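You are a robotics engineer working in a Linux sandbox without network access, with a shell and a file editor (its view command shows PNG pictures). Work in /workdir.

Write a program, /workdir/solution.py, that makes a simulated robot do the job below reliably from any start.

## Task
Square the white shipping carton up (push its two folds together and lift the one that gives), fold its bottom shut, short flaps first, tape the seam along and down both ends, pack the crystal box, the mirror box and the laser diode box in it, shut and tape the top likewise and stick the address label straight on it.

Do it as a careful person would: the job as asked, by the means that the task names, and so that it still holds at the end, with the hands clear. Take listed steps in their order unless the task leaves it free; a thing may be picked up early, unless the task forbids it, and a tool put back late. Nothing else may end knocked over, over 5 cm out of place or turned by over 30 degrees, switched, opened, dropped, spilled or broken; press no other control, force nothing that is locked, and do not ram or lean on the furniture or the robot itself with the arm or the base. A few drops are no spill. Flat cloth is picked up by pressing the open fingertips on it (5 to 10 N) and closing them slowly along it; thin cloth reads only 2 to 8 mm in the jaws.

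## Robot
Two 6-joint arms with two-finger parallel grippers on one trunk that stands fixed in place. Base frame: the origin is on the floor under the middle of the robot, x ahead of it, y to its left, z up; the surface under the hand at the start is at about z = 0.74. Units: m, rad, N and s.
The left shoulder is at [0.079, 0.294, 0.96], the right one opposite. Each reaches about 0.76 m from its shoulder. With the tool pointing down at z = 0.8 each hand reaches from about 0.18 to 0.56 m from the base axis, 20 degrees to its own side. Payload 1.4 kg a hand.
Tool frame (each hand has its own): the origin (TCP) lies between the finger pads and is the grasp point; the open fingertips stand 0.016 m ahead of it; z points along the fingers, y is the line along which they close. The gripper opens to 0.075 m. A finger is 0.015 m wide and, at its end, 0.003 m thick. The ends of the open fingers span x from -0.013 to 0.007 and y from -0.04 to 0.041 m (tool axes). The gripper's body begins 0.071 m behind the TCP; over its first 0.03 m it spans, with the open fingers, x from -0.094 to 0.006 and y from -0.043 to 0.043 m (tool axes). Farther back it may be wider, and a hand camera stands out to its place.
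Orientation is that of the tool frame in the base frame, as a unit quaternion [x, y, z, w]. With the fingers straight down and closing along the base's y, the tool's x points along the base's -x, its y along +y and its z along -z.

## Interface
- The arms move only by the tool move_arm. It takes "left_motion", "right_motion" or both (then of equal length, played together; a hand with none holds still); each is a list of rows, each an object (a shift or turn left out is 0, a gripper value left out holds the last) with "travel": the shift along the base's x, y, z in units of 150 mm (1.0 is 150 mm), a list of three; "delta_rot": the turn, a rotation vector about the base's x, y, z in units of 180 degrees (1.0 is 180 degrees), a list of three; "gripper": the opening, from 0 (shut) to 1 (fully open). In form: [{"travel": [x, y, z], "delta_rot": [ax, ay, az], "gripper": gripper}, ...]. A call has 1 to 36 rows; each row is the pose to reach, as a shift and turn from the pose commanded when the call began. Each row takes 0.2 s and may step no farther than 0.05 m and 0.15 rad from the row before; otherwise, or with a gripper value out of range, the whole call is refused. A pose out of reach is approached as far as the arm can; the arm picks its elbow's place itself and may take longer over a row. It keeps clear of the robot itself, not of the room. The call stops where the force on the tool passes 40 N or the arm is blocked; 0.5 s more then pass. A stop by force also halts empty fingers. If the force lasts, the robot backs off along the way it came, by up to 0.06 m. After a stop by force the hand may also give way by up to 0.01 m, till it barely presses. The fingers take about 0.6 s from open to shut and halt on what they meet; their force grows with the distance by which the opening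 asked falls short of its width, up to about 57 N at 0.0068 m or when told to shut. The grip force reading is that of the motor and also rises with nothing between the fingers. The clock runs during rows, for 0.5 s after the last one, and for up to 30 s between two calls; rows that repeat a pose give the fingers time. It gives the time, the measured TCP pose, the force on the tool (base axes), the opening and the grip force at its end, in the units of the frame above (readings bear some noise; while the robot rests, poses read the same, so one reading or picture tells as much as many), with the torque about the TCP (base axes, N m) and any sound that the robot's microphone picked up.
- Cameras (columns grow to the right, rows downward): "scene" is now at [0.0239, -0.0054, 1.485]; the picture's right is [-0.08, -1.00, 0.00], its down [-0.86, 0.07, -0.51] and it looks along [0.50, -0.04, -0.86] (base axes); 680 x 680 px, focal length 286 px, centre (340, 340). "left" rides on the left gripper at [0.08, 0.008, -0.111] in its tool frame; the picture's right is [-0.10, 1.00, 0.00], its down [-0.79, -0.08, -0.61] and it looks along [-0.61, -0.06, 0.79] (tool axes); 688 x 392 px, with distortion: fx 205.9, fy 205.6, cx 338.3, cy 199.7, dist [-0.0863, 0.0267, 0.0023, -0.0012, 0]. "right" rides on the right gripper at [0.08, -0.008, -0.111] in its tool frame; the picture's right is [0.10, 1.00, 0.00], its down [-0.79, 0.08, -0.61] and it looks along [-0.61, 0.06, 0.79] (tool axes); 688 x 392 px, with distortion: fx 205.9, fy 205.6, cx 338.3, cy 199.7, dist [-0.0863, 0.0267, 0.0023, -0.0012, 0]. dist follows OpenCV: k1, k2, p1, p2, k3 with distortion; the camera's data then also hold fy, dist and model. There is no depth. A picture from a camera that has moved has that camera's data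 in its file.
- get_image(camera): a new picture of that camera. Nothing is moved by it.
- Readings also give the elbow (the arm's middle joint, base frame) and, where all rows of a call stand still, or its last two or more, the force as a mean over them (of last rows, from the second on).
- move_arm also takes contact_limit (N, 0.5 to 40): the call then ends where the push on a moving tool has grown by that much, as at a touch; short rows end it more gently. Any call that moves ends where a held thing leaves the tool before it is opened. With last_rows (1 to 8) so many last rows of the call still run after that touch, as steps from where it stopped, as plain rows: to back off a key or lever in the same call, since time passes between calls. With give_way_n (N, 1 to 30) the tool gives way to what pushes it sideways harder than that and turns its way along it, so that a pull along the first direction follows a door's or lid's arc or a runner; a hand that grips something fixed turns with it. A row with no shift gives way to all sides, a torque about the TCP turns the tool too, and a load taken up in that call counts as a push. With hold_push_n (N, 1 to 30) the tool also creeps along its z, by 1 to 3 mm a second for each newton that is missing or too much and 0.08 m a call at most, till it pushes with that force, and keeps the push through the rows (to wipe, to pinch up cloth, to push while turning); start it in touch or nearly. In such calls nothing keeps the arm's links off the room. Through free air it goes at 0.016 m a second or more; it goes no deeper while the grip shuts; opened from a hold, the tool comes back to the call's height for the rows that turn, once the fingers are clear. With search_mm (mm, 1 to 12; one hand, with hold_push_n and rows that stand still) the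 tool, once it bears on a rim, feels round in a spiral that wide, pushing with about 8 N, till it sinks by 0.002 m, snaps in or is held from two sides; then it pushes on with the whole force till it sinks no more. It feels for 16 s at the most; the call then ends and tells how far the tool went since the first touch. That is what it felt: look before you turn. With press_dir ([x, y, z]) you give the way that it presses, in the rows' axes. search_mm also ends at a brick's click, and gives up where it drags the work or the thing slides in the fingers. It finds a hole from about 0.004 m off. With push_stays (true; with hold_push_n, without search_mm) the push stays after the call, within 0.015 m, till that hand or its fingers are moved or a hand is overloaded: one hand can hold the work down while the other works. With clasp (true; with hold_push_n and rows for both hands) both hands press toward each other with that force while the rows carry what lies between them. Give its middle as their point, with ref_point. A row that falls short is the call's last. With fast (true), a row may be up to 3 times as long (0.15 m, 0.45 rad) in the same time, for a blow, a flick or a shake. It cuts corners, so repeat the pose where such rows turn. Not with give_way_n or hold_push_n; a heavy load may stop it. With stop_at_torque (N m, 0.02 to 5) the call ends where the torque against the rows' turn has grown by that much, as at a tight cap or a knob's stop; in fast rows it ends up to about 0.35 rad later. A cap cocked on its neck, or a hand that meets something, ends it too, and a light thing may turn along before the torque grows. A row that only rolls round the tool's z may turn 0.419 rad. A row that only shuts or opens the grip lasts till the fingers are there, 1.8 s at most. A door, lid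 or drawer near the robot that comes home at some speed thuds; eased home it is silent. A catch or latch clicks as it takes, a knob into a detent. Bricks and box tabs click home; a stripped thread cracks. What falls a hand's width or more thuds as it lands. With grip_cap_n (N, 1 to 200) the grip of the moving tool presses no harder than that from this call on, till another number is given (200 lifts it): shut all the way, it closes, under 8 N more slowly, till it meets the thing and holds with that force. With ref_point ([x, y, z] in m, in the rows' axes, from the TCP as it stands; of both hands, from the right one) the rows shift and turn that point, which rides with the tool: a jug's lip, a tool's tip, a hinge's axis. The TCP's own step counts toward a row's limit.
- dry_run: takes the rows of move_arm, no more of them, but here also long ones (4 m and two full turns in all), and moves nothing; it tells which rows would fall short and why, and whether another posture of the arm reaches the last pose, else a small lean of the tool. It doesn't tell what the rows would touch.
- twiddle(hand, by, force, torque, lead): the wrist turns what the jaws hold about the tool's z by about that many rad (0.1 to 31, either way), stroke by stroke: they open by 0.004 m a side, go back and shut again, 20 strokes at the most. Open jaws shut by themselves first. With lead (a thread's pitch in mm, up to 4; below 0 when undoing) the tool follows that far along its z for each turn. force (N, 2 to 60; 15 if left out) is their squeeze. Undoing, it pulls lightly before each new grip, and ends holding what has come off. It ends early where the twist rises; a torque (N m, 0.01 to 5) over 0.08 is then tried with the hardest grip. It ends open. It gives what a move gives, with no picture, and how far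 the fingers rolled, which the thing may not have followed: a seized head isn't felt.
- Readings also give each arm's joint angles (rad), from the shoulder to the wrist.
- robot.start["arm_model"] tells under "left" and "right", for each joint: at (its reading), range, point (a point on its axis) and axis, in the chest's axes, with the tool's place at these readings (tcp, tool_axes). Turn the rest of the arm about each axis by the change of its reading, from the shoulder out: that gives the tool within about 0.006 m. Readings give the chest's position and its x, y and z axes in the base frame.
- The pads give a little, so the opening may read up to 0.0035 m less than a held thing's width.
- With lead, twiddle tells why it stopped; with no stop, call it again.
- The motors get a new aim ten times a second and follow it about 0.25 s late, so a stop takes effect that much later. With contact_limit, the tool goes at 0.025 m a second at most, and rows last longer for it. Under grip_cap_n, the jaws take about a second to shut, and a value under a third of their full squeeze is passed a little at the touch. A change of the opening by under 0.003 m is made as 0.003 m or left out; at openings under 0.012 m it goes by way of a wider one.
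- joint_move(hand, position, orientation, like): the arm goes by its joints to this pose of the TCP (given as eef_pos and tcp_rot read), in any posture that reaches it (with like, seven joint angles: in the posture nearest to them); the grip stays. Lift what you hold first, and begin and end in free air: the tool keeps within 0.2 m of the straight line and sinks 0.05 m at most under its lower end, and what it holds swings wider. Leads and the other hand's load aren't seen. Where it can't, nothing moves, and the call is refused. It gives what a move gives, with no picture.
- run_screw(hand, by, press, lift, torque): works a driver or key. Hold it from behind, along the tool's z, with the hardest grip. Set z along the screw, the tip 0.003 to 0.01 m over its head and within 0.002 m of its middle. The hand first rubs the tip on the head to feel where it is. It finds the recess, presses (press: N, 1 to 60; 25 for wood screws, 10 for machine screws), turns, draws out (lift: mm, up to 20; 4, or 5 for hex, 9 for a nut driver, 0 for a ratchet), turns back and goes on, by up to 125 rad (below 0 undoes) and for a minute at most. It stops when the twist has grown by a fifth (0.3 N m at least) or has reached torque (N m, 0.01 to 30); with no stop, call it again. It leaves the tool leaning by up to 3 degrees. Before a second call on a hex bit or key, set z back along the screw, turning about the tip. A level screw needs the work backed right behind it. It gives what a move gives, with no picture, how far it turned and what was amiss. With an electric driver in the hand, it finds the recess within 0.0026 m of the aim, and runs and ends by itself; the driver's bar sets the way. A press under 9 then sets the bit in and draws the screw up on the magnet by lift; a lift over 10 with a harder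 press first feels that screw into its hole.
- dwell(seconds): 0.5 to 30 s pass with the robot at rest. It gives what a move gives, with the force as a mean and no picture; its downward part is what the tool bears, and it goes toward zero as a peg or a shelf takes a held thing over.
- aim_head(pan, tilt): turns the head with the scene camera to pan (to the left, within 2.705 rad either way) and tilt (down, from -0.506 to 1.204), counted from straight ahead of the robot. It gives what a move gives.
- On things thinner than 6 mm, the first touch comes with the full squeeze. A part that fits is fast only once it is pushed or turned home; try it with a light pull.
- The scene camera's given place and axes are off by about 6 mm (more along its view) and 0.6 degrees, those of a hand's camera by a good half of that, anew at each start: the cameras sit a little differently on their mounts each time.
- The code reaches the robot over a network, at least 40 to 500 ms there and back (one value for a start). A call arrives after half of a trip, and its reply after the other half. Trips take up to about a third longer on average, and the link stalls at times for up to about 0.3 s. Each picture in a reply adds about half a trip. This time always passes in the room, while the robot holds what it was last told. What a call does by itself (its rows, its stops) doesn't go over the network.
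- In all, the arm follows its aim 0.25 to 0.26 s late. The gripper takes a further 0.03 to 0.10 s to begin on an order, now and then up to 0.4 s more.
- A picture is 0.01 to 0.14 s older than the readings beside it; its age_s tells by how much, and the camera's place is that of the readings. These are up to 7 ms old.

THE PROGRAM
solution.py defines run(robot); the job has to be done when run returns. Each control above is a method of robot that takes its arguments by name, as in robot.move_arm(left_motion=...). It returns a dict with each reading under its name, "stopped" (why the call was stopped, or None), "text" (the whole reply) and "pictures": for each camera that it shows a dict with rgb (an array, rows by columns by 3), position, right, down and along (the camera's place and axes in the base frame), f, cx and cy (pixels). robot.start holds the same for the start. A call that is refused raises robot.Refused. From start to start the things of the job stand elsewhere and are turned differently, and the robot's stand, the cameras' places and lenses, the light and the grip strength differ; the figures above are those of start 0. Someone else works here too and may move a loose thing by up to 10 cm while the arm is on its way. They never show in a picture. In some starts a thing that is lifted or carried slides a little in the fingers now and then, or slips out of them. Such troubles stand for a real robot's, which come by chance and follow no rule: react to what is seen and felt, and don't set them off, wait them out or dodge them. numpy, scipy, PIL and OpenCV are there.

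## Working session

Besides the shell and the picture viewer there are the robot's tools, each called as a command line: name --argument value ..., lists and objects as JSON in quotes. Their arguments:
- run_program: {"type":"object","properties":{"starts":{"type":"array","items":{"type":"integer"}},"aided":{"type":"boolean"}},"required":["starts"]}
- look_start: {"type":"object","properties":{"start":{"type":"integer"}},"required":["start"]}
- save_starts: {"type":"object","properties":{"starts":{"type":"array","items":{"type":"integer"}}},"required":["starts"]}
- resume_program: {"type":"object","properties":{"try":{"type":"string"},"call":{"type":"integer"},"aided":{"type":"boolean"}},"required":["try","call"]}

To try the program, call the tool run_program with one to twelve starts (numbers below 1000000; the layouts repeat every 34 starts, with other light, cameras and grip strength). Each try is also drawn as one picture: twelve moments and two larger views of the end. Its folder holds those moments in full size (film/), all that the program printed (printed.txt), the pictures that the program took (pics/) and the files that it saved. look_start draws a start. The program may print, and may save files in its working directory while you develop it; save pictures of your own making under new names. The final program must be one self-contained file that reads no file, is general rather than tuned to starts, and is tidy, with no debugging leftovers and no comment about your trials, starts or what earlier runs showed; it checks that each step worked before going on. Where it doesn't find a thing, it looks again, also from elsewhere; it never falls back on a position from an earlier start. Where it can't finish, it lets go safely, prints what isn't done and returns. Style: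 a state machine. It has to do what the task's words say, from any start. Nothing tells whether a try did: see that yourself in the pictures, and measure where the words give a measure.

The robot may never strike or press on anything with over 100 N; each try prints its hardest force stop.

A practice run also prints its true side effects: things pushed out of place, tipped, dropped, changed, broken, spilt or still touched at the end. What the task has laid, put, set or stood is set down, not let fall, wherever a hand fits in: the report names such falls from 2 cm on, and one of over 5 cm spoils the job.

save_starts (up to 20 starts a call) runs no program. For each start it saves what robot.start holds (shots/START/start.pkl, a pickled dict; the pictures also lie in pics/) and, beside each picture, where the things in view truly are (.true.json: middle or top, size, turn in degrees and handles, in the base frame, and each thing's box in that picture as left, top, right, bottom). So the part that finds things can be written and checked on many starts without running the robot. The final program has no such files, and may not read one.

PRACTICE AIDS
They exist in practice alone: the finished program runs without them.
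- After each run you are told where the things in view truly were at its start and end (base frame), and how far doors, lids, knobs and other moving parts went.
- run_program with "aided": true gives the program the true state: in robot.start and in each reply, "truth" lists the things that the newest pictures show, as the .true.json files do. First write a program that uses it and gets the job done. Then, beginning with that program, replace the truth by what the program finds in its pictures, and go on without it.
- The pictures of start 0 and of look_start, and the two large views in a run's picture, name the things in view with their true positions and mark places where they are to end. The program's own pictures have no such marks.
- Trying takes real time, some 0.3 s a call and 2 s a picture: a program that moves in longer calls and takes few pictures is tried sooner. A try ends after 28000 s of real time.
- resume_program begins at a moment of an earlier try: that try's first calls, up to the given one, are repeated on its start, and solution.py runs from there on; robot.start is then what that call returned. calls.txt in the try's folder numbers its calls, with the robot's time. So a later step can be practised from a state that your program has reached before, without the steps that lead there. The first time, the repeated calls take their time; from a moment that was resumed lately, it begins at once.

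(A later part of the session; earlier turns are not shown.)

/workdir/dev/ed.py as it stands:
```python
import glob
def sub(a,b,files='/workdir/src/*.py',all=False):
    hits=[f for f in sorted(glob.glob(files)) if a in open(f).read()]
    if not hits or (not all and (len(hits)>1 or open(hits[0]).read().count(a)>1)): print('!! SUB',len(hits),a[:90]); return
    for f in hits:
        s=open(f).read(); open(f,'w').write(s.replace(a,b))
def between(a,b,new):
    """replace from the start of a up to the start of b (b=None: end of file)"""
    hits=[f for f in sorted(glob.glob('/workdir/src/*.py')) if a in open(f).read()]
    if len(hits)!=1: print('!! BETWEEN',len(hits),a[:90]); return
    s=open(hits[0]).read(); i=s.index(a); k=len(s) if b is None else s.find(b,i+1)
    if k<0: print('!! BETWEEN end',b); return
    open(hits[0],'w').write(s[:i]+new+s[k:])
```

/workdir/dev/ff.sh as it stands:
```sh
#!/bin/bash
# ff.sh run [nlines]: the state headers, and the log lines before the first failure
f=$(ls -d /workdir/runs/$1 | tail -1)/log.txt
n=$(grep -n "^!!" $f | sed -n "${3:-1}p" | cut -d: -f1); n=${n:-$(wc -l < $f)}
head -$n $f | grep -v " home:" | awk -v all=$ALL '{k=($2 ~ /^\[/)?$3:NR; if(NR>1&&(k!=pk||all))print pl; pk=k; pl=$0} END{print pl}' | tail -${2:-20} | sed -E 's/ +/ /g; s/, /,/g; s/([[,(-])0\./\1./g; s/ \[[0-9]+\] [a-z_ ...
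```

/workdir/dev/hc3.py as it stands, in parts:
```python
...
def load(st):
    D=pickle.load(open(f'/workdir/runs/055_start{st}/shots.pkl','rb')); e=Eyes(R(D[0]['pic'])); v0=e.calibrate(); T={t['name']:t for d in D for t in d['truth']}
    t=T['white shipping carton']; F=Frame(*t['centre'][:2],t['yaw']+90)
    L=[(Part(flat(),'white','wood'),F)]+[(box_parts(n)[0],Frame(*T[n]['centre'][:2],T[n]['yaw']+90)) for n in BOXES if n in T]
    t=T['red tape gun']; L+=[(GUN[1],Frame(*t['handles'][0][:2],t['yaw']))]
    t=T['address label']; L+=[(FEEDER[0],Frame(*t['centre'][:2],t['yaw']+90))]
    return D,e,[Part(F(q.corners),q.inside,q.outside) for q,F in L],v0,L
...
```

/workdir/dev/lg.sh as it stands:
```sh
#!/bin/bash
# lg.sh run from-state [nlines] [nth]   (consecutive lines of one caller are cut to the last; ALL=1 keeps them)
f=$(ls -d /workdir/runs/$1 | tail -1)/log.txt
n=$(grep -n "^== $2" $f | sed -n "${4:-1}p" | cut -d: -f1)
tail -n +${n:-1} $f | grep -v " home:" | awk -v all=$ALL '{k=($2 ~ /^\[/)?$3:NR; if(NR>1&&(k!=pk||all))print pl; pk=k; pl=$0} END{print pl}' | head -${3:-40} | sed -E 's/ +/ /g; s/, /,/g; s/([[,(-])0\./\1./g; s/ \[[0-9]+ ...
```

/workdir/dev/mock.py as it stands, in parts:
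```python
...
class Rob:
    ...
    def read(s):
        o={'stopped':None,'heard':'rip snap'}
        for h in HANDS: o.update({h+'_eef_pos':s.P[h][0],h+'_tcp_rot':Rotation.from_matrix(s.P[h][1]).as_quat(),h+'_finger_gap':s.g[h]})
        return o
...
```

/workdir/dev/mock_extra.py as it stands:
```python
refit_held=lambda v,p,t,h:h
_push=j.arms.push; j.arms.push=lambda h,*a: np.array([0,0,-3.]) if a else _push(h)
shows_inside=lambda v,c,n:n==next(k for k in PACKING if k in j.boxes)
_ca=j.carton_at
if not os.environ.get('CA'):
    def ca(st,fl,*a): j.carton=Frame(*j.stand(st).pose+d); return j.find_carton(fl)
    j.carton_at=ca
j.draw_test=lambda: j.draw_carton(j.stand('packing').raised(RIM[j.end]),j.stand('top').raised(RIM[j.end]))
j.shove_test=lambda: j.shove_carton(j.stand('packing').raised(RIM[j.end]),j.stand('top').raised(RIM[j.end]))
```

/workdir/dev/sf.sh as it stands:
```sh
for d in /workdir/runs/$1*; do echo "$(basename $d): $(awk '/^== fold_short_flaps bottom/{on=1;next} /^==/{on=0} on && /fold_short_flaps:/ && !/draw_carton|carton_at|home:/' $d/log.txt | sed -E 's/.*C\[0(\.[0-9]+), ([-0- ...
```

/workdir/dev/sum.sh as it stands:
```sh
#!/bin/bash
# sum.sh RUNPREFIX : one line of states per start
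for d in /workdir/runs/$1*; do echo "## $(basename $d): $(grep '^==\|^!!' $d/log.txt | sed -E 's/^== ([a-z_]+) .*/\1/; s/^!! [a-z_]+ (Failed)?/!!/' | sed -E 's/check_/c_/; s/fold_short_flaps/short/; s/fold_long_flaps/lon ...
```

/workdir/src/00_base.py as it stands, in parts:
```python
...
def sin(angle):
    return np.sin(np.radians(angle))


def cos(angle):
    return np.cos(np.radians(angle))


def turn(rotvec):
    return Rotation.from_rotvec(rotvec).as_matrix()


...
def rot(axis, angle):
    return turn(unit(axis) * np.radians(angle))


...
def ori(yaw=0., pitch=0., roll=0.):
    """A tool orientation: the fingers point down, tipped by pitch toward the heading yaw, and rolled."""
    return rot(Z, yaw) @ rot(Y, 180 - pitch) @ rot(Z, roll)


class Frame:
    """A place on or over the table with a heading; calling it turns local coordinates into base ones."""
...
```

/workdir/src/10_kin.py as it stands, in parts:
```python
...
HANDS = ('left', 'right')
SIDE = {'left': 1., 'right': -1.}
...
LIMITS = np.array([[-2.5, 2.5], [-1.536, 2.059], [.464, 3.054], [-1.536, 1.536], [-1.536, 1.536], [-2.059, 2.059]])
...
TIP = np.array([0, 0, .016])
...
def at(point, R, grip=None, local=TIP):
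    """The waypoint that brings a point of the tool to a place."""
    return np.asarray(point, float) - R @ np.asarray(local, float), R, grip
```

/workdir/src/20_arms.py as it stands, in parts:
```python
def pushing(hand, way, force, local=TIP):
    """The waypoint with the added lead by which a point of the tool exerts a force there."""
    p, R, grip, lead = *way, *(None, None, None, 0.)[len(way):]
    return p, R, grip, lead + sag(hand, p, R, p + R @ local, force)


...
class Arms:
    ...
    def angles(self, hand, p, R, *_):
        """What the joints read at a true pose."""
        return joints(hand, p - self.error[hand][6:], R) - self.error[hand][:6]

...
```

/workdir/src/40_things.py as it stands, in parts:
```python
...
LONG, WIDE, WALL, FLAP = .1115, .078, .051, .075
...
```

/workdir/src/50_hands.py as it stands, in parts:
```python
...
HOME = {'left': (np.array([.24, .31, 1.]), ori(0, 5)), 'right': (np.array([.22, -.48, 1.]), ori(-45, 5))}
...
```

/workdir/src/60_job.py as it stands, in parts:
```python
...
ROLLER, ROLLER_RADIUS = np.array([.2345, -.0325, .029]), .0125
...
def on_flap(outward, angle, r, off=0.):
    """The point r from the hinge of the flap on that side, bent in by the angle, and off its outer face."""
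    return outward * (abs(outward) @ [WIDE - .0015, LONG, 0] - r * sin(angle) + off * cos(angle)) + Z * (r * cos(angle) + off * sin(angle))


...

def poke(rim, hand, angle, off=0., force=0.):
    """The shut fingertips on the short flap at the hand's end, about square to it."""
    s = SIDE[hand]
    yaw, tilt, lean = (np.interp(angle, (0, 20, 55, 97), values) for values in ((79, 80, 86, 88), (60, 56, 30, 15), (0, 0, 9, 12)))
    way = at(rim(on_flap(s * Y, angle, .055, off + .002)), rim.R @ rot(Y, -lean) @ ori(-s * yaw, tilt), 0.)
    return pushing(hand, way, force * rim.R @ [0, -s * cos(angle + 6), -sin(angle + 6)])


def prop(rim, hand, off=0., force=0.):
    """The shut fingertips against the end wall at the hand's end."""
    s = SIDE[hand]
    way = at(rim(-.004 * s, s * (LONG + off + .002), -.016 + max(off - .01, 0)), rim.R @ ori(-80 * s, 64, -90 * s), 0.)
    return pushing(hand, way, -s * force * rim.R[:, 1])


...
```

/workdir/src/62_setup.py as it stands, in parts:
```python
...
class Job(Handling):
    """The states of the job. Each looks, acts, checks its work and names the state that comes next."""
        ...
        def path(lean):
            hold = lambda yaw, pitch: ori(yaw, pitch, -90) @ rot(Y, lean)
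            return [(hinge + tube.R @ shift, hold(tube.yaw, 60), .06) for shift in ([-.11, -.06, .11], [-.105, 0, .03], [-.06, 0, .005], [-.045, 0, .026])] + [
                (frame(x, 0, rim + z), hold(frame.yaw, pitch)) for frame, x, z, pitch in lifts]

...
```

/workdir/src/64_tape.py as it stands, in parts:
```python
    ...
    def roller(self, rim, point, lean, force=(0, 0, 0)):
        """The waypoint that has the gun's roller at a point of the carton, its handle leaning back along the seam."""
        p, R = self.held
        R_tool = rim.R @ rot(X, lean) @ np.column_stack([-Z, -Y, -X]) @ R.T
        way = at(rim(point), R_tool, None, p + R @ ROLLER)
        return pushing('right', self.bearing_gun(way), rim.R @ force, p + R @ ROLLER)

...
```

run_program --starts '[7,9,21,31]' --aided true

```text
start 7: the program ran to its end; ended at 1426 s after 649 calls; force stops 0; side effects: none; picture: runs/096_start7/film.png
truly, at the start (base frame, m): white shipping carton middle [0.382, -0.095, 0.742], turned -75.0 degrees; crystal box middle [0.4, 0.222, 0.757], turned 116.0 degrees; white shipping carton inside top [0.339, -0.107, 0.818], turned -75.0 degrees; mirror box middle [0.419, 0.331, 0.757], turned -42.0 degrees; laser diode box middle [0.505, 0.275, 0.755], turned -29.0 degrees; address label middle [0.606, 0.107, 0.815], turned -88.0 degrees; white shipping carton left bottom flap middle [0.291, -0.083, 0.748], turned to 0.0 degrees (shut 90.0, open 0.0); white shipping carton front bottom flap middle [0.296, -0.118, 0.742], turned to 0.0 degrees (shut 90.0, open 0.0); white shipping carton left wall middle [0.373, -0.061, 0.748], turned to 2.0 degrees (shut 90.0, open 0.0); white shipping carton back bottom flap middle [0.335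, -0.263, 0.751], turned to 0.0 degrees (shut 90.0, open 0.0); white shipping carton left top flap middle [0.455, -0.039, 0.748], turned to 0.0 degrees (shut 90.0, open 0.0); white shipping carton back wall middle [0.421, -0.24, 0.751], turned to 178.0 degrees (shut 90.0, open 0.0); white shipping carton front top flap middle [0.468, -0.072, 0.742], turned to 0.0 degrees (shut 90.0, open 0.0); white shipping carton back top flap middle [0.507, -0.217, 0.751], turned to 0.0 degrees (shut 90.0, open 0.0); label feeder middle [0.632, 0.108, 0.777], turned -88.0 degrees; red tape gun middle [0.485, -0.469, 0.769], turned 33.0 degrees
truly, at the end (base frame, m): white shipping carton middle [0.514, -0.142, 0.792], turned -95.0 degrees; address label middle [0.463, -0.138, 0.845], turned 176.0 degrees; red tape gun middle [0.476, -0.47, 0.769], turned 32.0 degrees; white shipping carton right wall middle [0.427, -0.246, 0.792], turned to 90.0 degrees (shut 90.0, open 0.0); white shipping carton right top flap middle [0.431, -0.208, 0.839], turned to 89.7 degrees (shut 90.0, open 0.0); white shipping carton back top flap middle [0.399, -0.131, 0.843], turned to 90.0 degrees (shut 90.0, open 0.0); white shipping carton back wall middle [0.361, -0.128, 0.792], turned to 90.0 degrees (shut 90.0, open 0.0)
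truly, parts that move: white shipping carton left bottom flap turns from 90 (shut) to 0 (open) degrees: 0 at the start, -1.3 to 94.2 on the way, 89.7 at the end; white shipping carton front bottom flap turns from 90 (shut) to 0 (open) degrees: 0 at the start, -9.6 to 90.3 on the way, 90 at the end; white shipping carton left wall turns from 90 (shut) to 0 (open) degrees: 2 at the start, 2 to 135 on the way, 90 at the end; white shipping carton back bottom flap turns from 90 (shut) to 0 (open) degrees: 0 at the start, -21 to 90.3 on the way, 90 at the end; white shipping carton left top flap turns from 90 (shut) to 0 (open) degrees: 0 at the start, 0 to 100.3 on the way, 89.7 at the end; white shipping carton back wall turns from 90 (shut) to 0 (open) degrees: 178 at the start, 45 to 178 on the way, 90 at the end; white shipping carton front top flap turns from 90 (shut) to 0 (open) degrees: 0 at the start, -10.2 to 90.3 on the way, 90 at the end; white shipping carton back top flap turns from 90 (shut) to 0 (open) degrees: 0 at the start, -21.2 to 90.3 on the way, 90 at the end
The job is at its end.

start 9: the program ran to its end; ended at 807 s after 414 calls; force stops 0; side effects: none; picture: runs/096_start9/film.png
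truly, at the start (base frame, m): white shipping carton middle [0.322, 0.006, 0.742], turned -84.0 degrees; crystal box middle [0.35, 0.255, 0.757], turned -124.0 degrees; white shipping carton inside top [0.277, 0.002, 0.818], turned -84.0 degrees; mirror box middle [0.541, 0.343, 0.757], turned -179.0 degrees; laser diode box middle [0.259, 0.192, 0.755], turned 9.0 degrees; address label middle [0.448, 0.225, 0.815], turned -89.0 degrees; white shipping carton left bottom flap middle [0.234, 0.033, 0.748], turned to 0.0 degrees (shut 90.0, open 0.0); white shipping carton left wall middle [0.318, 0.041, 0.748], turned to 2.0 degrees (shut 90.0, open 0.0); white shipping carton front bottom flap middle [0.233, -0.002, 0.742], turned to 0.0 degrees (shut 90.0, open 0.0); white shipping carton left top flap middle [0.403, 0.049, 0.748], turned to 0.0 degrees (shut 90.0, open 0.0); white shipping carton front top flap middle [0.41, 0.015, 0.742], turned to 0.0 degrees (shut 90.0, open 0.0); white shipping carton back wall middle [0.336, -0.143, 0.751], turned to 178.0 degrees (shut 90.0, open 0.0); white shipping carton back bottom flap middle [0.248, -0.152, 0.751], turned to 0.0 degrees (shut 90.0, open 0.0); white shipping carton back top flap middle [0.425, -0.134, 0.751], turned to 0.0 degrees (shut 90.0, open 0.0); label feeder middle [0.474, 0.225, 0.777], turned -89.0 degrees; leaflet middle [0.702, -0.011, 0.873], turned -98.0 degrees
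truly, at the end (base frame, m): white shipping carton middle [0.497, -0.096, 0.866], turned 88.0 degrees; crystal box middle [0.35, 0.255, 0.757], turned -124.0 degrees; white shipping carton inside top [0.421, -0.094, 0.911], turned 88.0 degrees; mirror box middle [0.541, 0.343, 0.757], turned -179.0 degrees; laser diode box middle [0.259, 0.192, 0.755], turned 9.0 degrees; address label middle [0.448, 0.225, 0.815], turned -89.0 degrees; red tape gun middle [0.323, -0.466, 0.769], turned -108.0 degrees; label feeder middle [0.474, 0.225, 0.777], turned -89.0 degrees; white shipping carton left wall middle [0.416, -0.203, 0.866], turned to 88.3 degrees (shut 90.0, open 0.0); white shipping carton right bottom flap middle [0.422, -0.018, 0.913], turned to 89.8 degrees (shut 90.0, open 0.0); white shipping carton left bottom flap middle [0.419, -0.165, 0.913], turned to 89.8 degrees (shut 90.0, open 0.0); white shipping carton left top flap middle [0.416, -0.203, 0.782], turned to -0.0 degrees (shut 90.0, open 0.0); white shipping carton back bottom flap middle [0.382, -0.088, 0.917], turned to 90.1 degrees (shut 90.0, open 0.0); white shipping carton back wall middle [0.344, -0.087, 0.866], turned to 91.7 degrees (shut 90.0, open 0.0)
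truly, parts that move: white shipping carton left bottom flap turns from 90 (shut) to 0 (open) degrees: 0 at the start, -1 to 91.1 on the way, 89.8 at the end; white shipping carton left wall turns from 90 (shut) to 0 (open) degrees: 2 at the start, 2 to 135 on the way, 88.3 at the end; white shipping carton front bottom flap turns from 90 (shut) to 0 (open) degrees: 0 at the start, -8.5 to 90.3 on the way, 90.2 at the end; white shipping carton left top flap turns from 90 (shut) to 0 (open) degrees: 0 at the start, 0 to 0 on the way, -0 at the end; white shipping carton front top flap turns from 90 (shut) to 0 (open) degrees: 0 at the start, -2.5 to 2.6 on the way, 0 at the end; white shipping carton back wall turns from 90 (shut) to 0 (open) degrees: 178 at the start, 45 to 178 on the way, 91.7 at the end; white shipping carton back bottom flap turns from 90 (shut) to 0 (open) degrees: 0 at the start, -22 to 90.3 on the way, 90.1 at the end; white shipping carton back top flap turns from 90 (shut) to 0 (open) degrees: 0 at the start, -0.8 to 3.9 on the way, 1 at the end
slide_flat: the arm was stopped (left hand out of reach, approached as far as the arm can)
tape: the arm was stopped (stopped in row 19 (right hand): the arm was blocked; the commanded pose is now the measured one)
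tape: the arm was stopped (stopped in row 19 (right hand): the arm was blocked; the commanded pose is now the measured one)
tape: the arm was stopped (stopped in row 19 (right hand): the arm was blocked; the commanded pose is now the measured one)
tape: the arm was stopped (stopped in row 2 (right hand): the arm was blocked; the commanded pose is now the measured one)
Not done: tape (bottom) and all that follows it.

start 21: the program ran to its end; ended at 595 s after 300 calls; force stops 1, the hardest at 40 N; side effects: none; picture: runs/096_start21/film.png
truly, at the start (base frame, m): white shipping carton middle [0.335, -0.019, 0.742], turned -62.0 degrees; crystal box middle [0.458, 0.381, 0.757], turned -109.0 degrees; white shipping carton inside top [0.295, -0.04, 0.818], turned -62.0 degrees; mirror box middle [0.347, 0.241, 0.757], turned -78.0 degrees; laser diode box middle [0.242, 0.257, 0.755], turned -59.0 degrees; address label middle [0.441, 0.209, 0.815], turned -92.0 degrees; white shipping carton left bottom flap middle [0.243, -0.028, 0.748], turned to 0.0 degrees (shut 90.0, open 0.0); label feeder middle [0.467, 0.208, 0.777], turned -92.0 degrees; white shipping carton left wall middle [0.318, 0.012, 0.748], turned to 2.0 degrees (shut 90.0, open 0.0); white shipping carton front bottom flap middle [0.256, -0.061, 0.742], turned to 0.0 degrees (shut 90.0, open 0.0); white shipping carton left top flap middle [0.393, 0.051, 0.748], turned to 0.0 degrees (shut 90.0, open 0.0); white shipping carton front top flap middle [0.413, 0.022, 0.742], turned to 0.0 degrees (shut 90.0, open 0.0); white shipping carton back bottom flap middle [0.326, -0.193, 0.751], turned to 0.0 degrees (shut 90.0, open 0.0); white shipping carton back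 wall middle [0.405, -0.152, 0.751], turned to 178.0 degrees (shut 90.0, open 0.0); white shipping carton back top flap middle [0.483, -0.11, 0.751], turned to 0.0 degrees (shut 90.0, open 0.0); leaflet middle [0.676, -0.007, 0.873], turned -92.0 degrees
truly, at the end (base frame, m): white shipping carton middle [0.39, -0.053, 0.862], turned -97.0 degrees; crystal box middle [0.458, 0.381, 0.757], turned -109.0 degrees; white shipping carton inside top [0.464, -0.062, 0.909], turned -97.0 degrees; mirror box middle [0.347, 0.241, 0.757], turned -78.0 degrees; laser diode box middle [0.242, 0.257, 0.755], turned -59.0 degrees; address label middle [0.441, 0.209, 0.815], turned -92.0 degrees; red tape gun middle [0.385, -0.546, 0.769], turned -111.0 degrees; label feeder middle [0.467, 0.208, 0.777], turned -92.0 degrees; white shipping carton left wall middle [0.48, 0.046, 0.865], turned to 88.4 degrees (shut 90.0, open 0.0); white shipping carton left bottom flap middle [0.473, 0.009, 0.913], turned to 87.9 degrees (shut 90.0, open 0.0); white shipping carton right wall middle [0.451, -0.175, 0.864], turned to 88.4 degrees (shut 90.0, open 0.0); white shipping carton front bottom flap middle [0.414, -0.056, 0.941], turned to 44.3 degrees (shut 90.0, open 0.0); white shipping carton left top flap middle [0.483, 0.046, 0.78], turned to 0.8 degrees (shut 90.0, open 0.0); white shipping carton right bottom flap middle [0.455, -0.138, 0.914], turned to 84.9 degrees (shut 90.0, open 0.0); white shipping carton right top flap middle [0.452, -0.181, 0.78], turned to -9.2 degrees (shut 90.0, open 0.0); white shipping carton front top flap middle [0.373, -0.05, 0.778], turned to -30.6 degrees (shut 90.0, open 0.0)
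truly, parts that move: white shipping carton left bottom flap turns from 90 (shut) to 0 (open) degrees: 0 at the start, -1.2 to 96.2 on the way, 87.9 at the end; white shipping carton left wall turns from 90 (shut) to 0 (open) degrees: 2 at the start, 2 to 135 on the way, 88.4 at the end; white shipping carton front bottom flap turns from 90 (shut) to 0 (open) degrees: 0 at the start, -9.9 to 88.2 on the way, 44.3 at the end; white shipping carton left top flap turns from 90 (shut) to 0 (open) degrees: 0 at the start, -2.2 to 10.8 on the way, 0.8 at the end; white shipping carton front top flap turns from 90 (shut) to 0 (open) degrees: 0 at the start, -56.2 to 4.8 on the way, -30.6 at the end; white shipping carton back bottom flap turns from 90 (shut) to 0 (open) degrees: 0 at the start, -21.2 to 53.4 on the way, 14.6 at the end; white shipping carton back wall turns from 90 (shut) to 0 (open) degrees: 178 at the start, 45 to 178 on the way, 91.6 at the end; white shipping carton back top flap turns from 90 (shut) to 0 (open) degrees: 0 at the start, -1.4 to 1.7 on the way, 1.6 at the end
fold_short_flaps: a short flap does not go down
fold_long_flaps: a flap does not go down
fold_long_flaps: the arm was stopped (stopped in row 2 (right hand): the force on the tool passed its limit at 40 N (the readings are from after the stop); the commanded pose is now the measured one)
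fold_long_flaps: a flap does not go down
fold_long_flaps: a flap does not go down
Not done: fold_long_flaps (bottom) and all that follows it.

start 31: the program ran to its end; ended at 1392 s after 700 calls; force stops 0; side effects: none; picture: runs/096_start31/film.png
truly, at the start (base frame, m): white shipping carton middle [0.372, -0.02, 0.742], turned -74.0 degrees; crystal box middle [0.357, 0.35, 0.757], turned 121.0 degrees; white shipping carton inside top [0.329, -0.032, 0.818], turned -74.0 degrees; mirror box middle [0.576, 0.301, 0.757], turned 22.0 degrees; laser diode box middle [0.265, 0.233, 0.755], turned 53.0 degrees; address label middle [0.427, 0.201, 0.815], turned -77.0 degrees; white shipping carton left bottom flap middle [0.281, -0.009, 0.748], turned to 0.0 degrees (shut 90.0, open 0.0); white shipping carton front bottom flap middle [0.286, -0.044, 0.742], turned to 0.0 degrees (shut 90.0, open 0.0); white shipping carton left wall middle [0.362, 0.014, 0.748], turned to 2.0 degrees (shut 90.0, open 0.0); white shipping carton back bottom flap middle [0.326, -0.188, 0.751], turned to 0.0 degrees (shut 90.0, open 0.0); white shipping carton back wall middle [0.412, -0.164, 0.751], turned to 178.0 degrees (shut 90.0, open 0.0); white shipping carton left top flap middle [0.444, 0.037, 0.748], turned to 0.0 degrees (shut 90.0, open 0.0); white shipping carton front top flap middle [0.457, 0.004, 0.742], turned to 0.0 degrees (shut 90.0, open 0.0); label feeder middle [0.453, 0.207, 0.777], turned -77.0 degrees; white shipping carton back top flap middle [0.498, -0.141, 0.751], turned to 0.0 degrees (shut 90.0, open 0.0); red tape gun middle [0.389, -0.364, 0.769], turned 5.0 degrees
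truly, at the end (base frame, m): white shipping carton middle [0.512, -0.151, 0.792], turned -96.0 degrees; address label middle [0.459, -0.145, 0.845], turned 174.0 degrees; label feeder middle [0.453, 0.207, 0.777], turned -77.0 degrees; red tape gun middle [0.386, -0.366, 0.769], turned 4.0 degrees; white shipping carton right wall middle [0.424, -0.255, 0.792], turned to 89.6 degrees (shut 90.0, open 0.0); white shipping carton right top flap middle [0.428, -0.217, 0.839], turned to 89.7 degrees (shut 90.0, open 0.0); white shipping carton back top flap middle [0.397, -0.14, 0.843], turned to 90.1 degrees (shut 90.0, open 0.0); white shipping carton back wall middle [0.359, -0.136, 0.792], turned to 90.4 degrees (shut 90.0, open 0.0)
truly, parts that move: white shipping carton left bottom flap turns from 90 (shut) to 0 (open) degrees: 0 at the start, -1 to 91.7 on the way, 89.7 at the end; white shipping carton front bottom flap turns from 90 (shut) to 0 (open) degrees: 0 at the start, -9 to 90.3 on the way, 90 at the end; white shipping carton left wall turns from 90 (shut) to 0 (open) degrees: 2 at the start, 2 to 135 on the way, 89.6 at the end; white shipping carton back bottom flap turns from 90 (shut) to 0 (open) degrees: 0 at the start, -21.2 to 90.3 on the way, 90 at the end; white shipping carton back wall turns from 90 (shut) to 0 (open) degrees: 178 at the start, 45 to 178 on the way, 90.4 at the end; white shipping carton left top flap turns from 90 (shut) to 0 (open) degrees: 0 at the start, -0.9 to 99 on the way, 89.7 at the end; white shipping carton front top flap turns from 90 (shut) to 0 (open) degrees: 0 at the start, -10.5 to 90.3 on the way, 90.1 at the end; white shipping carton back top flap turns from 90 (shut) to 0 (open) degrees: 0 at the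 start, -21 to 90.3 on the way, 90.1 at the end
tape: the roller has left its track
The job is at its end.
```

```bash
cd /workdir; dev/sum.sh 096; bash dev/sf.sh 096
```

```text
## 096_start21:  START c_square stand_up c_standing short !!('a short flap does not go down') short long !!('a flap does not go down') long !!('the arm was stopped (stopped in row 2 (right hand): the force on t long !!('a flap does not go down') long !!('a flap does not go down')

## 096_start31:  START c_square stand_up c_standing short long TAPED TIPPED PACKED short long tape c_tape turnx3 tape !!('the roller has left its track') c_tape tape c_tape FINISHED
taped 1.00 1.00; taped 1.00 1.00; taped 1.00 1.00; taped 1.00 0.50; taped 1.00 1.00; askew -0.10 0.00; 
## 096_start7:  START c_square stand_up c_standing short long TAPED TIPPED PACKED short long TAPED FINISHED
taped 1.00 1.00; taped 1.00 1.00; taped 1.00 1.00; taped 1.00 1.00; askew 1.37 0.00; 
## 096_start9:  survey make_room turn_gun slide_flat !!('the arm was stopped (left hand out of reach, approached as far as slide_flatx2 square_up c_square stand_up c_standing short long tape !!('the arm was stopped (stopped in row 19 (right hand): the arm was b c_tape tape !!('the arm was stopped (stopped in row 19 (right hand): the arm was b c_tape tape !!('the arm was stopped (stopped in row 19 (right hand): the arm was b c_tape tape !!('the arm was stopped (stopped in row 2 (right hand): the arm was bl c_tape turnx3
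taped 1.00 0.00; taped 1.00 0.00; taped 1.00 0.00; taped 1.00 1.00; 
096_start21: .335,-89,95 .336,-89,95 .363,-107,118 .355,-114,130 .346,-119,134 .346,-121,135 .348,-121,135 .345,-89,93 .345,-89,91 .348,-89,91 
096_start31: .341,-90,92 .342,-90,92 .341,-91,90 .342,-91,90 .342,-91,91 .341,-91,91 .342,-90,90 
096_start7: .335,-89,94 .336,-89,93 .337,-88,92 .339,-88,92 .338,-88,91 .337,-88,91 .337,-88,89 
096_start9: .339,-90,94 .339,-91,93 .339,-91,92 .342,-91,92 .341,-91,91 .342,-91,91 .341,-91,91 .34,-91,91 .342,-90,89 
```

```bash
cd /workdir; python3 - <<'E'
import sys; sys.path.insert(0,'dev')
from ed import *
between("def poke(rim","def prop(rim",'''def poke(rim, hand, angle, off=0., force=0.):
    """One fingertip on the short flap at the hand's end. It touches with the edge of its pad, which doesn't slip."""
    s, tilt, lean = SIDE[hand], np.interp(angle, (0, 45, 97), (48, 33, 15)), np.interp(angle, (0, 97), (3, 12))
    R = rim.R @ rot(Y, -lean) @ ori(-s * 86, tilt, -90 * s)
    tip = TIP + .022 * np.sign(R[:, 1] @ rim.R[:, 1] * s) * Y
    way = at(rim(on_flap(s * Y, angle, .056, off + .001) - .004 * X), R, .044, tip)
    return pushing(hand, way, force * rim.R @ [0, -s * cos(angle + 6), -sin(angle + 6)], tip)


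''')
sub("rim(-.004 * s, s * (LONG + off + .002), -.016","rim(0, s * (LONG + off + .002), -.016")
E
ALL=1 python3 dev/mock.py fold_short_flaps bottom; ALL=1 SET="j.label=Frame(.425,.205,13)" python3 dev/mock.py fold_short_flaps top;  dev/ff.sh 096_start9 22 2; dev/ff.sh 096_start9 8 1
```

```text
margin, carton(min,end), table, feeder
fold_short_flaps:1239 l[13,24,24,99,99] r[12,49,49,99,99] 
fold_short_flaps:1240 l[42,4,4,99,99] r[19,1,1,99,99] 
fold_short_flaps:1242 l[30,-69,-69,99,99] r[24,0,0,99,99] 
fold_short_flaps:1246 l[25,-57,27,99,99] r[14,0,49,99,99] 
fold_short_flaps:1239 l[29,22,49,99,99] r[8,24,24,99,99]pi+ 
fold_short_flaps:1240 l[30,1,1,99,92] r[10,4,4,99,99]pi+ 
fold_short_flaps:1242 l[34,0,0,99,92] r[19,-69,-69,99,99] 
fold_short_flaps:1246 l[29,0,49,99,90] r[10,-57,27,99,99]pi+ 
home:800 l[10,69,99,99,99]pi+ r[11,44,99,99,99]pi+ 
margin, carton(min,end), table, feeder
fold_short_flaps:1239 l[14,24,24,99,99] r[10,49,49,99,99]pi+ 
fold_short_flaps:1240 l[47,4,4,99,99] r[15,1,1,84,99] 
fold_short_flaps:1242 l[26,-69,-69,95,99] r[25,0,0,84,99] 
fold_short_flaps:1246 l[27,-57,27,99,99] r[10,0,49,84,99]pi+ 
fold_short_flaps:1239 l[33,21,49,99,59] r[11,24,24,99,99]pi+ 
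fold_short_flaps:1240 l[34,1,1,84,45] r[14,4,4,99,99] 
fold_short_flaps:1242 l[38,0,0,84,46] r[23,-69,-69,95,99] 
fold_short_flaps:1246 l[33,0,49,84,41] r[17,-57,27,99,99] 
home:800 l[10,72,99,99,72]pi+ r[12,44,99,99,99] 
 roll [ 0. 16. 3.] 3.5 [3. 2. 0.] 15.0 [-1. -1. -8.] rip
 210 :1352 r e[-2,0,5] F[3,0,-3] g22 H[78,-14,0] gf54 rip | C[.341,-.078,.866] y-91 t90 w88 bab=90 leb=90 rib=90 frb=90
 roll [ 0. 16. 1.] 5.5 [-2. 1. 0.] 17.0 [ 0. -2. -8.] rip
 211 :1352 r e[-2,4,6] F[3,-1,-4] g22 H[78,-11,0] gf54 | C[.341,-.078,.866] y-91 t90 w88 bab=90 leb=90 rib=90 frb=90
 roll [ 0. 0. -1.] 5.5 [-2. 6. 0.] 18.0 [ 1. -5. -8.] 
 212 :1352 r e[-2,4,6] F[2,-1,-3] g22 H[77,-12,-1] gf54 rip | C[.341,-.078,.866] y-91 t90 w88 bab=90 leb=90 rib=90 frb=90
 roll [ 0. -17. -1.] 5.5 [. 2. 0.] 18.0 [ 1. -7. -8.] rip
 213 :1352 r e[-2,4,6] F[2,-1,-3] g22 H[78,-12,-1] gf54 rip | C[.341,-.078,.866] y-91 t90 w88 bab=90 leb=90 rib=90 frb=90
 roll [ 0. -34. -1.] 5.5 [-. 2. 0.] 18.0 [ 1. -8. -8.] rip
 214 :1352 r e[-2,3,7] F[2,-1,-3] g22 H[77,-13,-1] gf54 rip | C[.341,-.078,.866] y-91 t90 w88 bab=90 leb=90 rib=90 frb=90
 roll [ 0. -51. -2.] 5.5 [-. -1. 0.] 18.0 [ 1. -7. -8.] rip
 215 :1352 r e[-1,5,7] F[1,-1,-3] g22 H[77,-13,0] gf54 rip | C[.341,-.078,.866] y-91 t90 w88 bab=90 leb=90 rib=90 frb=90
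 roll [ 0. -68. -2.] 5.5 [. 1. 0.] 18.0 [ 1. -8. -8.] rip
 216 :1352 r e[-2,4,6] F[3,-1,-3] g22 H[77,-12,-1] gf54 rip | C[.341,-.078,.866] y-91 t90 w88 bab=90 leb=90 rib=90 frb=90
 roll [ 0. -85. -2.] 5.5 [. 0. 0.] 19.0 [ 1. -8. -8.] rip
 217 :1352 r e[-2,4,6] F[2,-1,-3] g22 H[77,-13,-1] gf54 rip | C[.341,-.078,.866] y-91 t90 w88 bab=90 leb=90 rib=90 frb=90
 roll [ 0. -99. -2.] 5.5 [-1. 0. 0.] 19.0 [ 1. -8. -8.] rip
 218 :1380 l e[3,0,-3] F[0,1,1] g40 H[77,-13,-1] gf54 | C[.341,-.078,.866] y-91 t90 w88 bab=90 leb=90 rib=90 frb=90
 219 :1308 l e[1,-1,2] F[0,0,0] g60 H[77,-13,-1] gf54 | C[.341,-.078,.866] y-91 t90 w88 bab=90 leb=90 rib=90 frb=90
 220 :1309 l e[3,9,-6] F[0,-2,-8] g60 H[77,-13,-1] gf54 | C[.341,-.078,.866] y-91 t90 w88 bab=90 leb=90 rib=90 frb=90
 221 :1382 r e[0,0,0] F[0,0,0] g22 H[80,-14,-3] gf54 stopped in row 19 (right hand): the arm was blocked; the commanded pose is now the measured one | C[.341,-.078,.866] 
!! tape Failed('the arm was stopped (stopped in row 19 (right hand): the arm was blocked; the commanded pose is now the measured one)')
 ? find_gun (.396,-.452,249.7) T(.322,.006,6.0)
== slide_flat bottom call 47 t 72 | C[.322,.006,.742] y-84 rz0.744 w2
 ? find_flat (.329,-.067,6.1) T(.322,.006,6.0)
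 49 :1073 l e[-1,1,3] F[0,0,-2] g0 r e[1,1,3] F[0,0,-2] g0 | C[.322,.006,.742] y-84 rz0.744 w2
 50 :1074 l e[-1,-1,2] F[0,0,-2] g0 r e[1,1,3] F[0,0,-2] g0 | C[.322,.006,.742] y-84 rz0.744 w2
 51 :1075 l e[-4,4,0] F[0,0,-4] g0 r e[-5,-2,-3] F[0,0,-2] g0 | C[.322,.006,.742] y-84 rz0.744 w2
 52 :1076 l e[0,0,0] F[0,0,0] g0 r e[0,0,0] F[0,0,0] g0 | C[.322,.006,.742] y-84 rz0.744 w2
!! slide_flat Failed('the arm was stopped (left hand out of reach,approached as far as the arm can)')
```

```bash
cd /workdir; grep -n "held\|== tape\|refine" runs/096_start9/log.txt | head -12; echo; for r in 096_start7 096_start31 094_start4 094_start18; do grep "held" runs/$r/log.txt | sed -E 's/array|held| +/ /g; s/ +/ /g' | tr '\n' ';'; echo; done; dev/lg.sh 096_start9 "tape bottom" 30 | cut -c1-120; grep -h "row 19" runs/096_start9/calls.txt | head -2 | cut -c1-600
```

```text
28:  ? refine (0.346,-0.394,3.3) T(0.322,0.006,6.0)
185:== tape bottom call 186 t 348 | C[0.339, -0.078, 0.866] y-91 t90 w88 bab=53 leb=88 rib=88 frb=42
196:  ? refine (0.399,-0.453,249.7) T(0.417,-0.079,-1.0)
202:    held (array([ 2.,  0., 34.]), array([ 3.4,  1.3, -0. ]))
250:== tape bottom call 237 t 452 | C[0.341, -0.078, 0.866] y-91 t90 w88 bab=90 leb=90 rib=90 frb=90
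261:  ? refine (0.382,-0.433,253.7) T(0.418,-0.079,-1.0)
267:    held (array([ 1.,  0., 31.]), array([ 3.2,  0.8, -0. ]))
315:== tape bottom call 288 t 555 | C[0.341, -0.078, 0.866] y-91 t90 w88 bab=90 leb=90 rib=90 frb=90
326:  ? refine (0.362,-0.416,257.5) T(0.417,-0.079,-1.0)
332:    held (array([-7.,  1., 30.]), array([ 2.5,  1.7, -0.2]))
380:== tape bottom call 339 t 658 | C[0.341, -0.077, 0.866] y-91 t90 w88 bab=90 leb=90 rib=90 frb=90
391:  ? refine (0.343,-0.399,258.5) T(0.418,-0.078,-1.0)

 ( ([ 2., 3., 22.]), ([-1.4, 0.7, -0.1])); ( ([-7., 2., 19.]), ([-1.3, 0.2, 0.5])); ( ([ 1., 1., 19.]), ([ 0.1, -0.9, 0.2])); ( ([-6., 1., 19.]), ([-0.5, 0.1, 0.3])); ( ([-5., 3., 21.]), ([-2.1, 1.4, -0.2])); ( ([-6., 3., 20.]), ([-2.5, 0.5, 0.3])); ( ([-5., 2., 19.]), ([-0.7, 0.1, 0.1])); ( ([-5., 1., 18.]), ([-1.3, -0.1, 0.3]));
 ( ([-7., 0., 17.]), ([ 1.6, -2. , 1. ])); ( ([-7., 0., 24.]), ([3.1, 0.7, 0.5])); ( ([-7., 0., 19.]), ([ 1.2, -2.2, 1.3])); ( ([-7., 0., 26.]), ([3.3, 0.3, 0.7])); ( ([-7., 2., 23.]), ([-1. , -0.4, 0.5])); ( ([-8., 3., 26.]), ([-2.6, 0.9, 0.3])); ( ([-7., 1., 19.]), ([ 0.5, -2. , 1. ])); ( ([-7., -1., 25.]), ([3.7, 0.8, 0.5])); ( ([-9., 1., 20.]), ([ 0.8, -1.6, 0.6])); ( ([-9., 3., 25.]), ([-0.9, 0.8, 0.4]));
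 ( ([-0., 2., 24.]), ([-1. , 0.2, 0.5])); ( ([-0., 3., 25.]), ([-1. , 0.5, 1.2])); ( ([ 2., 2., 23.]), ([-1.2, 0.6, 0.8])); ( ([ 2., 3., 24.]), ([-1.1, 0.9, 1.2])); ( ([-3., 4., 24.]), ([-2.6, 1.5, 0.8])); ( ([-4., 5., 25.]), ([-4.8, 1.8, 1. ])); ( ([ 1., 3., 25.]), ([-0.9, 0.5, 0.7])); ( ([-5., 4., 25.]), ([-3. , 1.8, 1. ])); ( ([-4., 3., 24.]), ([-1.9, 1.5, 0.8])); ( ([-4., 5., 25.]), ([-3.8, 1.5, 1.1]));
 ( ([-2., 2., 20.]), ([-1.1, 0.8, 0.3])); ( ([ 0., 3., 23.]), ([-1.1, 1.1, 0.2])); ( ([-4., 2., 19.]), ([-1.6, 1.6, 0.4])); ( ([-5., 3., 22.]), ([-2.8, 1.9, -0.1])); ( ([-2., 3., 22.]), ([-1.4, 0.5, 0. ])); ( ([ 1., 3., 27.]), ([-0.8, 1.2, 0.1])); ( ([-5., 2., 23.]), ([-1.9, 1.7, 0.2])); ( ([-5., 4., 24.]), ([-3.9, 2.1, -0. ])); ( ([-5., 2., 21.]), ([-1.9, 2. , -0.3])); ( ([-6., 3., 20.]), ([-2.4, 0.7, 0.1]));
== tape bottom call 186 t 348 | C[.339,-.078,.866] y-91 t90 w88 bab=53 leb=88 rib=88 frb=42
 ? find_carton 0.175 loose False ('(.415,-.076,-.7)',90.0) T(.415,-.079,-1.0)
 188 :1318 l e[2,1,1] F[0,0,0] g0 r e[-1,-2,4] F[0,1,-1] g0 | C[.339,-.078,.866] y-91 t90 w88 bab=53 leb=88 rib=88 frb=4
 189 :1319 l e[4,-1,3] F[0,0,-1] g0 r e[0,-1,-1] F[0,0,0] g0 | C[.339,-.078,.866] y-91 t90 w88 bab=53 leb=88 rib=88 frb=
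 190 :1229 l e[-2,6,-3] F[0,-1,-7] g0 r e[-5,-7,-4] F[0,1,-7] g0 | C[.339,-.078,.866] y-91 t90 w88 bab=90 leb=90 rib=90 
 191 :1322 l e[-3,10,-4] F[0,-2,-10] g40 | C[.344,-.078,.866] y-91 t90 w88 bab=90 leb=90 rib=90 frb=90 bat=4
 192 :1323 r e[-3,2,2] F[0,0,-1] g0 m10 | C[.341,-.078,.866] y-91 t90 w88 bab=90 leb=90 rib=90 frb=90
 ? find_gun (.396,-.452,249.7) T(.417,-.079,-1.0)
 195 :822 r e[-3,0,1] F[0,0,-1] g75 | C[.341,-.078,.866] y-91 t90 w88 bab=90 leb=90 rib=90 frb=89
 196 :823 r e[1,0,3] F[0,0,-1] g75 | C[.341,-.078,.866] y-91 t90 w88 bab=90 leb=90 rib=90 frb=89
 ? refine (.399,-.453,249.7) T(.417,-.079,-1.0)
 198 :828 r e[1,0,4] F[0,-1,-2] g52 | C[.341,-.078,.866] y-91 t90 w88 bab=90 leb=90 rib=90 frb=89
 199 :829 r e[1,0,3] F[0,0,-2] g22 | C[.341,-.078,.866] y-91 t90 w88 bab=90 leb=90 rib=90 frb=89
 ? find_carton 0.175 shut False ('(.417,-.078,-1.3)',90.0) T(.417,-.079,-1.0)
 201 :1373 r e[-5,-3,-3] F[0,-1,6] g22 H[89,-15,1] gf54 | C[.341,-.078,.866] y-91 t90 w88 bab=90 leb=90 rib=90 frb=89
 202 :1375 r e[0,1,4] F[0,0,3] g22 H[82,-14,-3] gf54 | C[.341,-.078,.866] y-91 t90 w88 bab=90 leb=90 rib=90 frb=90
 held (array([ 2.,.,34.]),array([ 3.4,1.3,-. ]))
 205 :1352 r e[0,1,8] F[1,0,3] g22 H[82,-14,-3] gf54 | C[.341,-.078,.866] y-91 t90 w88 bab=90 leb=90 rib=90 frb=90
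 roll [ 0. 16. 28.] 0 [ 5. 9. 10.] -12.0 [ -5. -9. -10.] 
 206 :1352 r e[0,3,6] F[0,0,3] g22 H[83,-13,-4] gf54 | C[.341,-.078,.866] y-91 t90 w88 bab=90 leb=90 rib=90 frb=90
 roll [ 0. 16. 28.] 0 [-2. 0. -3.] -12.0 [-3. -9. -8.] 
 207 :1352 r e[-1,1,-10] F[1,0,3] g22 H[82,-12,-4] gf54 | C[.341,-.078,.866] y-91 t90 w88 bab=90 leb=90 rib=90 frb=90
 roll [ 0. 16. 28.] 1.5 [ -9. -15. 0.] 8.0 [ 2. 0. -8.] 
 208 :1352 r e[0,-1,2] F[1,0,1] g22 H[81,-13,-3] gf54 | C[.341,-.078,.866] y-91 t90 w88 bab=90 leb=90 rib=90 frb=90
 roll [ 0. 16. 8.] 2 [3. 0. 0.] 13.0 [ 1. -. -8.] 
 209 :1352 r e[0,0,5] F[1,0,-1] g22 H[79,-13,-1] gf54 rip | C[.341,-.078,.866] y-91 t90 w88 bab=90 leb=90 rib=90 frb=90
 roll [ 0. 16. 3.] 3.5 [3. 2. 0.] 15.0 [-1. -1. -8.] rip
 210 :1352 r e[-2,0,5] F[3,0,-3] g22 H[78,-14,0] gf54 rip | C[.341,-.078,.866] y-91 t90 w88 bab=90 leb=90 rib=90 frb=90
 roll [ 0. 16. 1.] 5.5 [-2. 1. 0.] 17.0 [ 0. -2. -8.] rip
 211 :1352 r e[-2,4,6] F[3,-1,-4] g22 H[78,-11,0] gf54 | C[.341,-.078,.866] y-91 t90 w88 bab=90 leb=90 rib=90 frb=90
```

```bash
cd /workdir; sed -n '220,223p' runs/096_start9/calls.txt | cut -c1-300; cat > /tmp/e.py <<'E'
import glob,pickle,sys
exec(''.join(open(f).read() for f in sorted(glob.glob('/workdir/src/[0-9]*.py'))))
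class R_:
    start={h+k:v for h in HANDS for k,v in (('_eef_pos',HOME[h][0]),('_tcp_rot',Rotation.from_matrix(HOME[h][1]).as_quat()))}
for run,hp,hr in (('096_start9',[2,0,34],[3.4,1.3,0]),('096_start7',[2,3,22],[-1.4,.7,0]),('096_start31',[-7,0,17],[1.6,-2,1])):
    M=[m for m in pickle.load(open(f'/workdir/runs/{run}/memo.pkl','rb')) if m['state']=='tape'][0]
    j=Job(R_()); j.arms.error=M['arms']['error']; j.held=(np.array(hp)/1e3,turn(np.radians(hr))@np.diag([1,-1,-1])); rim=Frame(.417,-.078,-1.3,.915)
    wall, top = -LONG - ROLLER_RADIUS, .004 + ROLLER_RADIUS
    print(run,np.round(np.degrees(j.arms.error['right'][:6]),1))
    for pt,lean in (((0,-.099,top),8),((0,wall-.012,top+.01),14),((0,wall-.014,-.01),18),((0,wall,-.062),18)):
        w=j.roller(rim,pt,lean); print(np.round(w[0],3),np.round(np.degrees(j.arms.angles('right',*w))),np.round(np.degrees(w[3])))
print(np.degrees(LIMITS).T.round())
E
python3 /tmp/e.py; grep -c . runs/096_start9/printed.txt; ls runs/096_start9/film
```

```text
220 412.3 s move_arm
221 417.2 s move_arm
222 418.0 s move_arm
223 420.0 s move_arm
096_start9 [-0.2 -0.8  1.4  4.7  1.2 -1.3]
[ 0.408 -0.244  1.16 ] [ 17. -42. 134.  -8. -16.   9.] [ 0. -1. -1. -8.  0.  1.]
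[ 0.407 -0.304  1.162] [ -7. -44. 134.  -8.   8.  16.] [ 0. -1. -1. -8. -0.  1.]
[ 0.406 -0.321  1.119] [-14. -45. 145. -18.  15.  20.] [ 0. -1. -1. -7. -0.  1.]
[ 0.407 -0.308  1.067] [ -9. -45. 157. -29.  10.  20.] [ 0. -1. -1. -8. -0.  1.]
096_start7 [ 0.5 -1.4  2.4  1.4 -1.8 -1.6]
[ 0.42  -0.245  1.161] [ 18. -36. 131.  -8. -19.   9.] [ 0. -1. -1. -7.  0.  1.]
[ 0.419 -0.305  1.162] [ -3. -39. 132.  -6.   2.  16.] [ 0. -1. -1. -7. -0.  1.]
[ 0.418 -0.322  1.119] [-10. -39. 142. -15.   8.  20.] [ 0. -1. -1. -7. -0.  1.]
[ 0.419 -0.308  1.067] [ -5. -38. 153. -28.   4.  20.] [ 0. -1. -1. -7. -0.  1.]
096_start31 [-0.3 -1.4  2.6  0.7  1.4 -0.1]
[ 0.425 -0.242  1.153] [ 16. -34. 129.  -5. -17.   8.] [ 0. -1. -1. -7. -0.  0.]
[ 0.424 -0.302  1.155] [ -4. -36. 130.  -4.   3.  13.] [ 0. -1. -1. -7.  0.  1.]
[ 0.423 -0.318  1.112] [-10. -36. 140. -14.   9.  17.] [ 0. -1. -1. -7.  0.  1.]
[ 0.424 -0.304  1.06 ] [ -5. -34. 151. -28.   5.  17.] [ 0. -1. -1. -7.  0.  1.]
[[-143.  -88.   27.  -88.  -88. -118.]
 [ 143.  118.  175.   88.   88.  118.]]
6
00_0s.png
01_49s.png
02_114s.png
03_193s.png
04_298s.png
05_410s.png
06_520s.png
07_584s.png
08_650s.png
09_688s.png
10_763s.png
11_807s.png
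```

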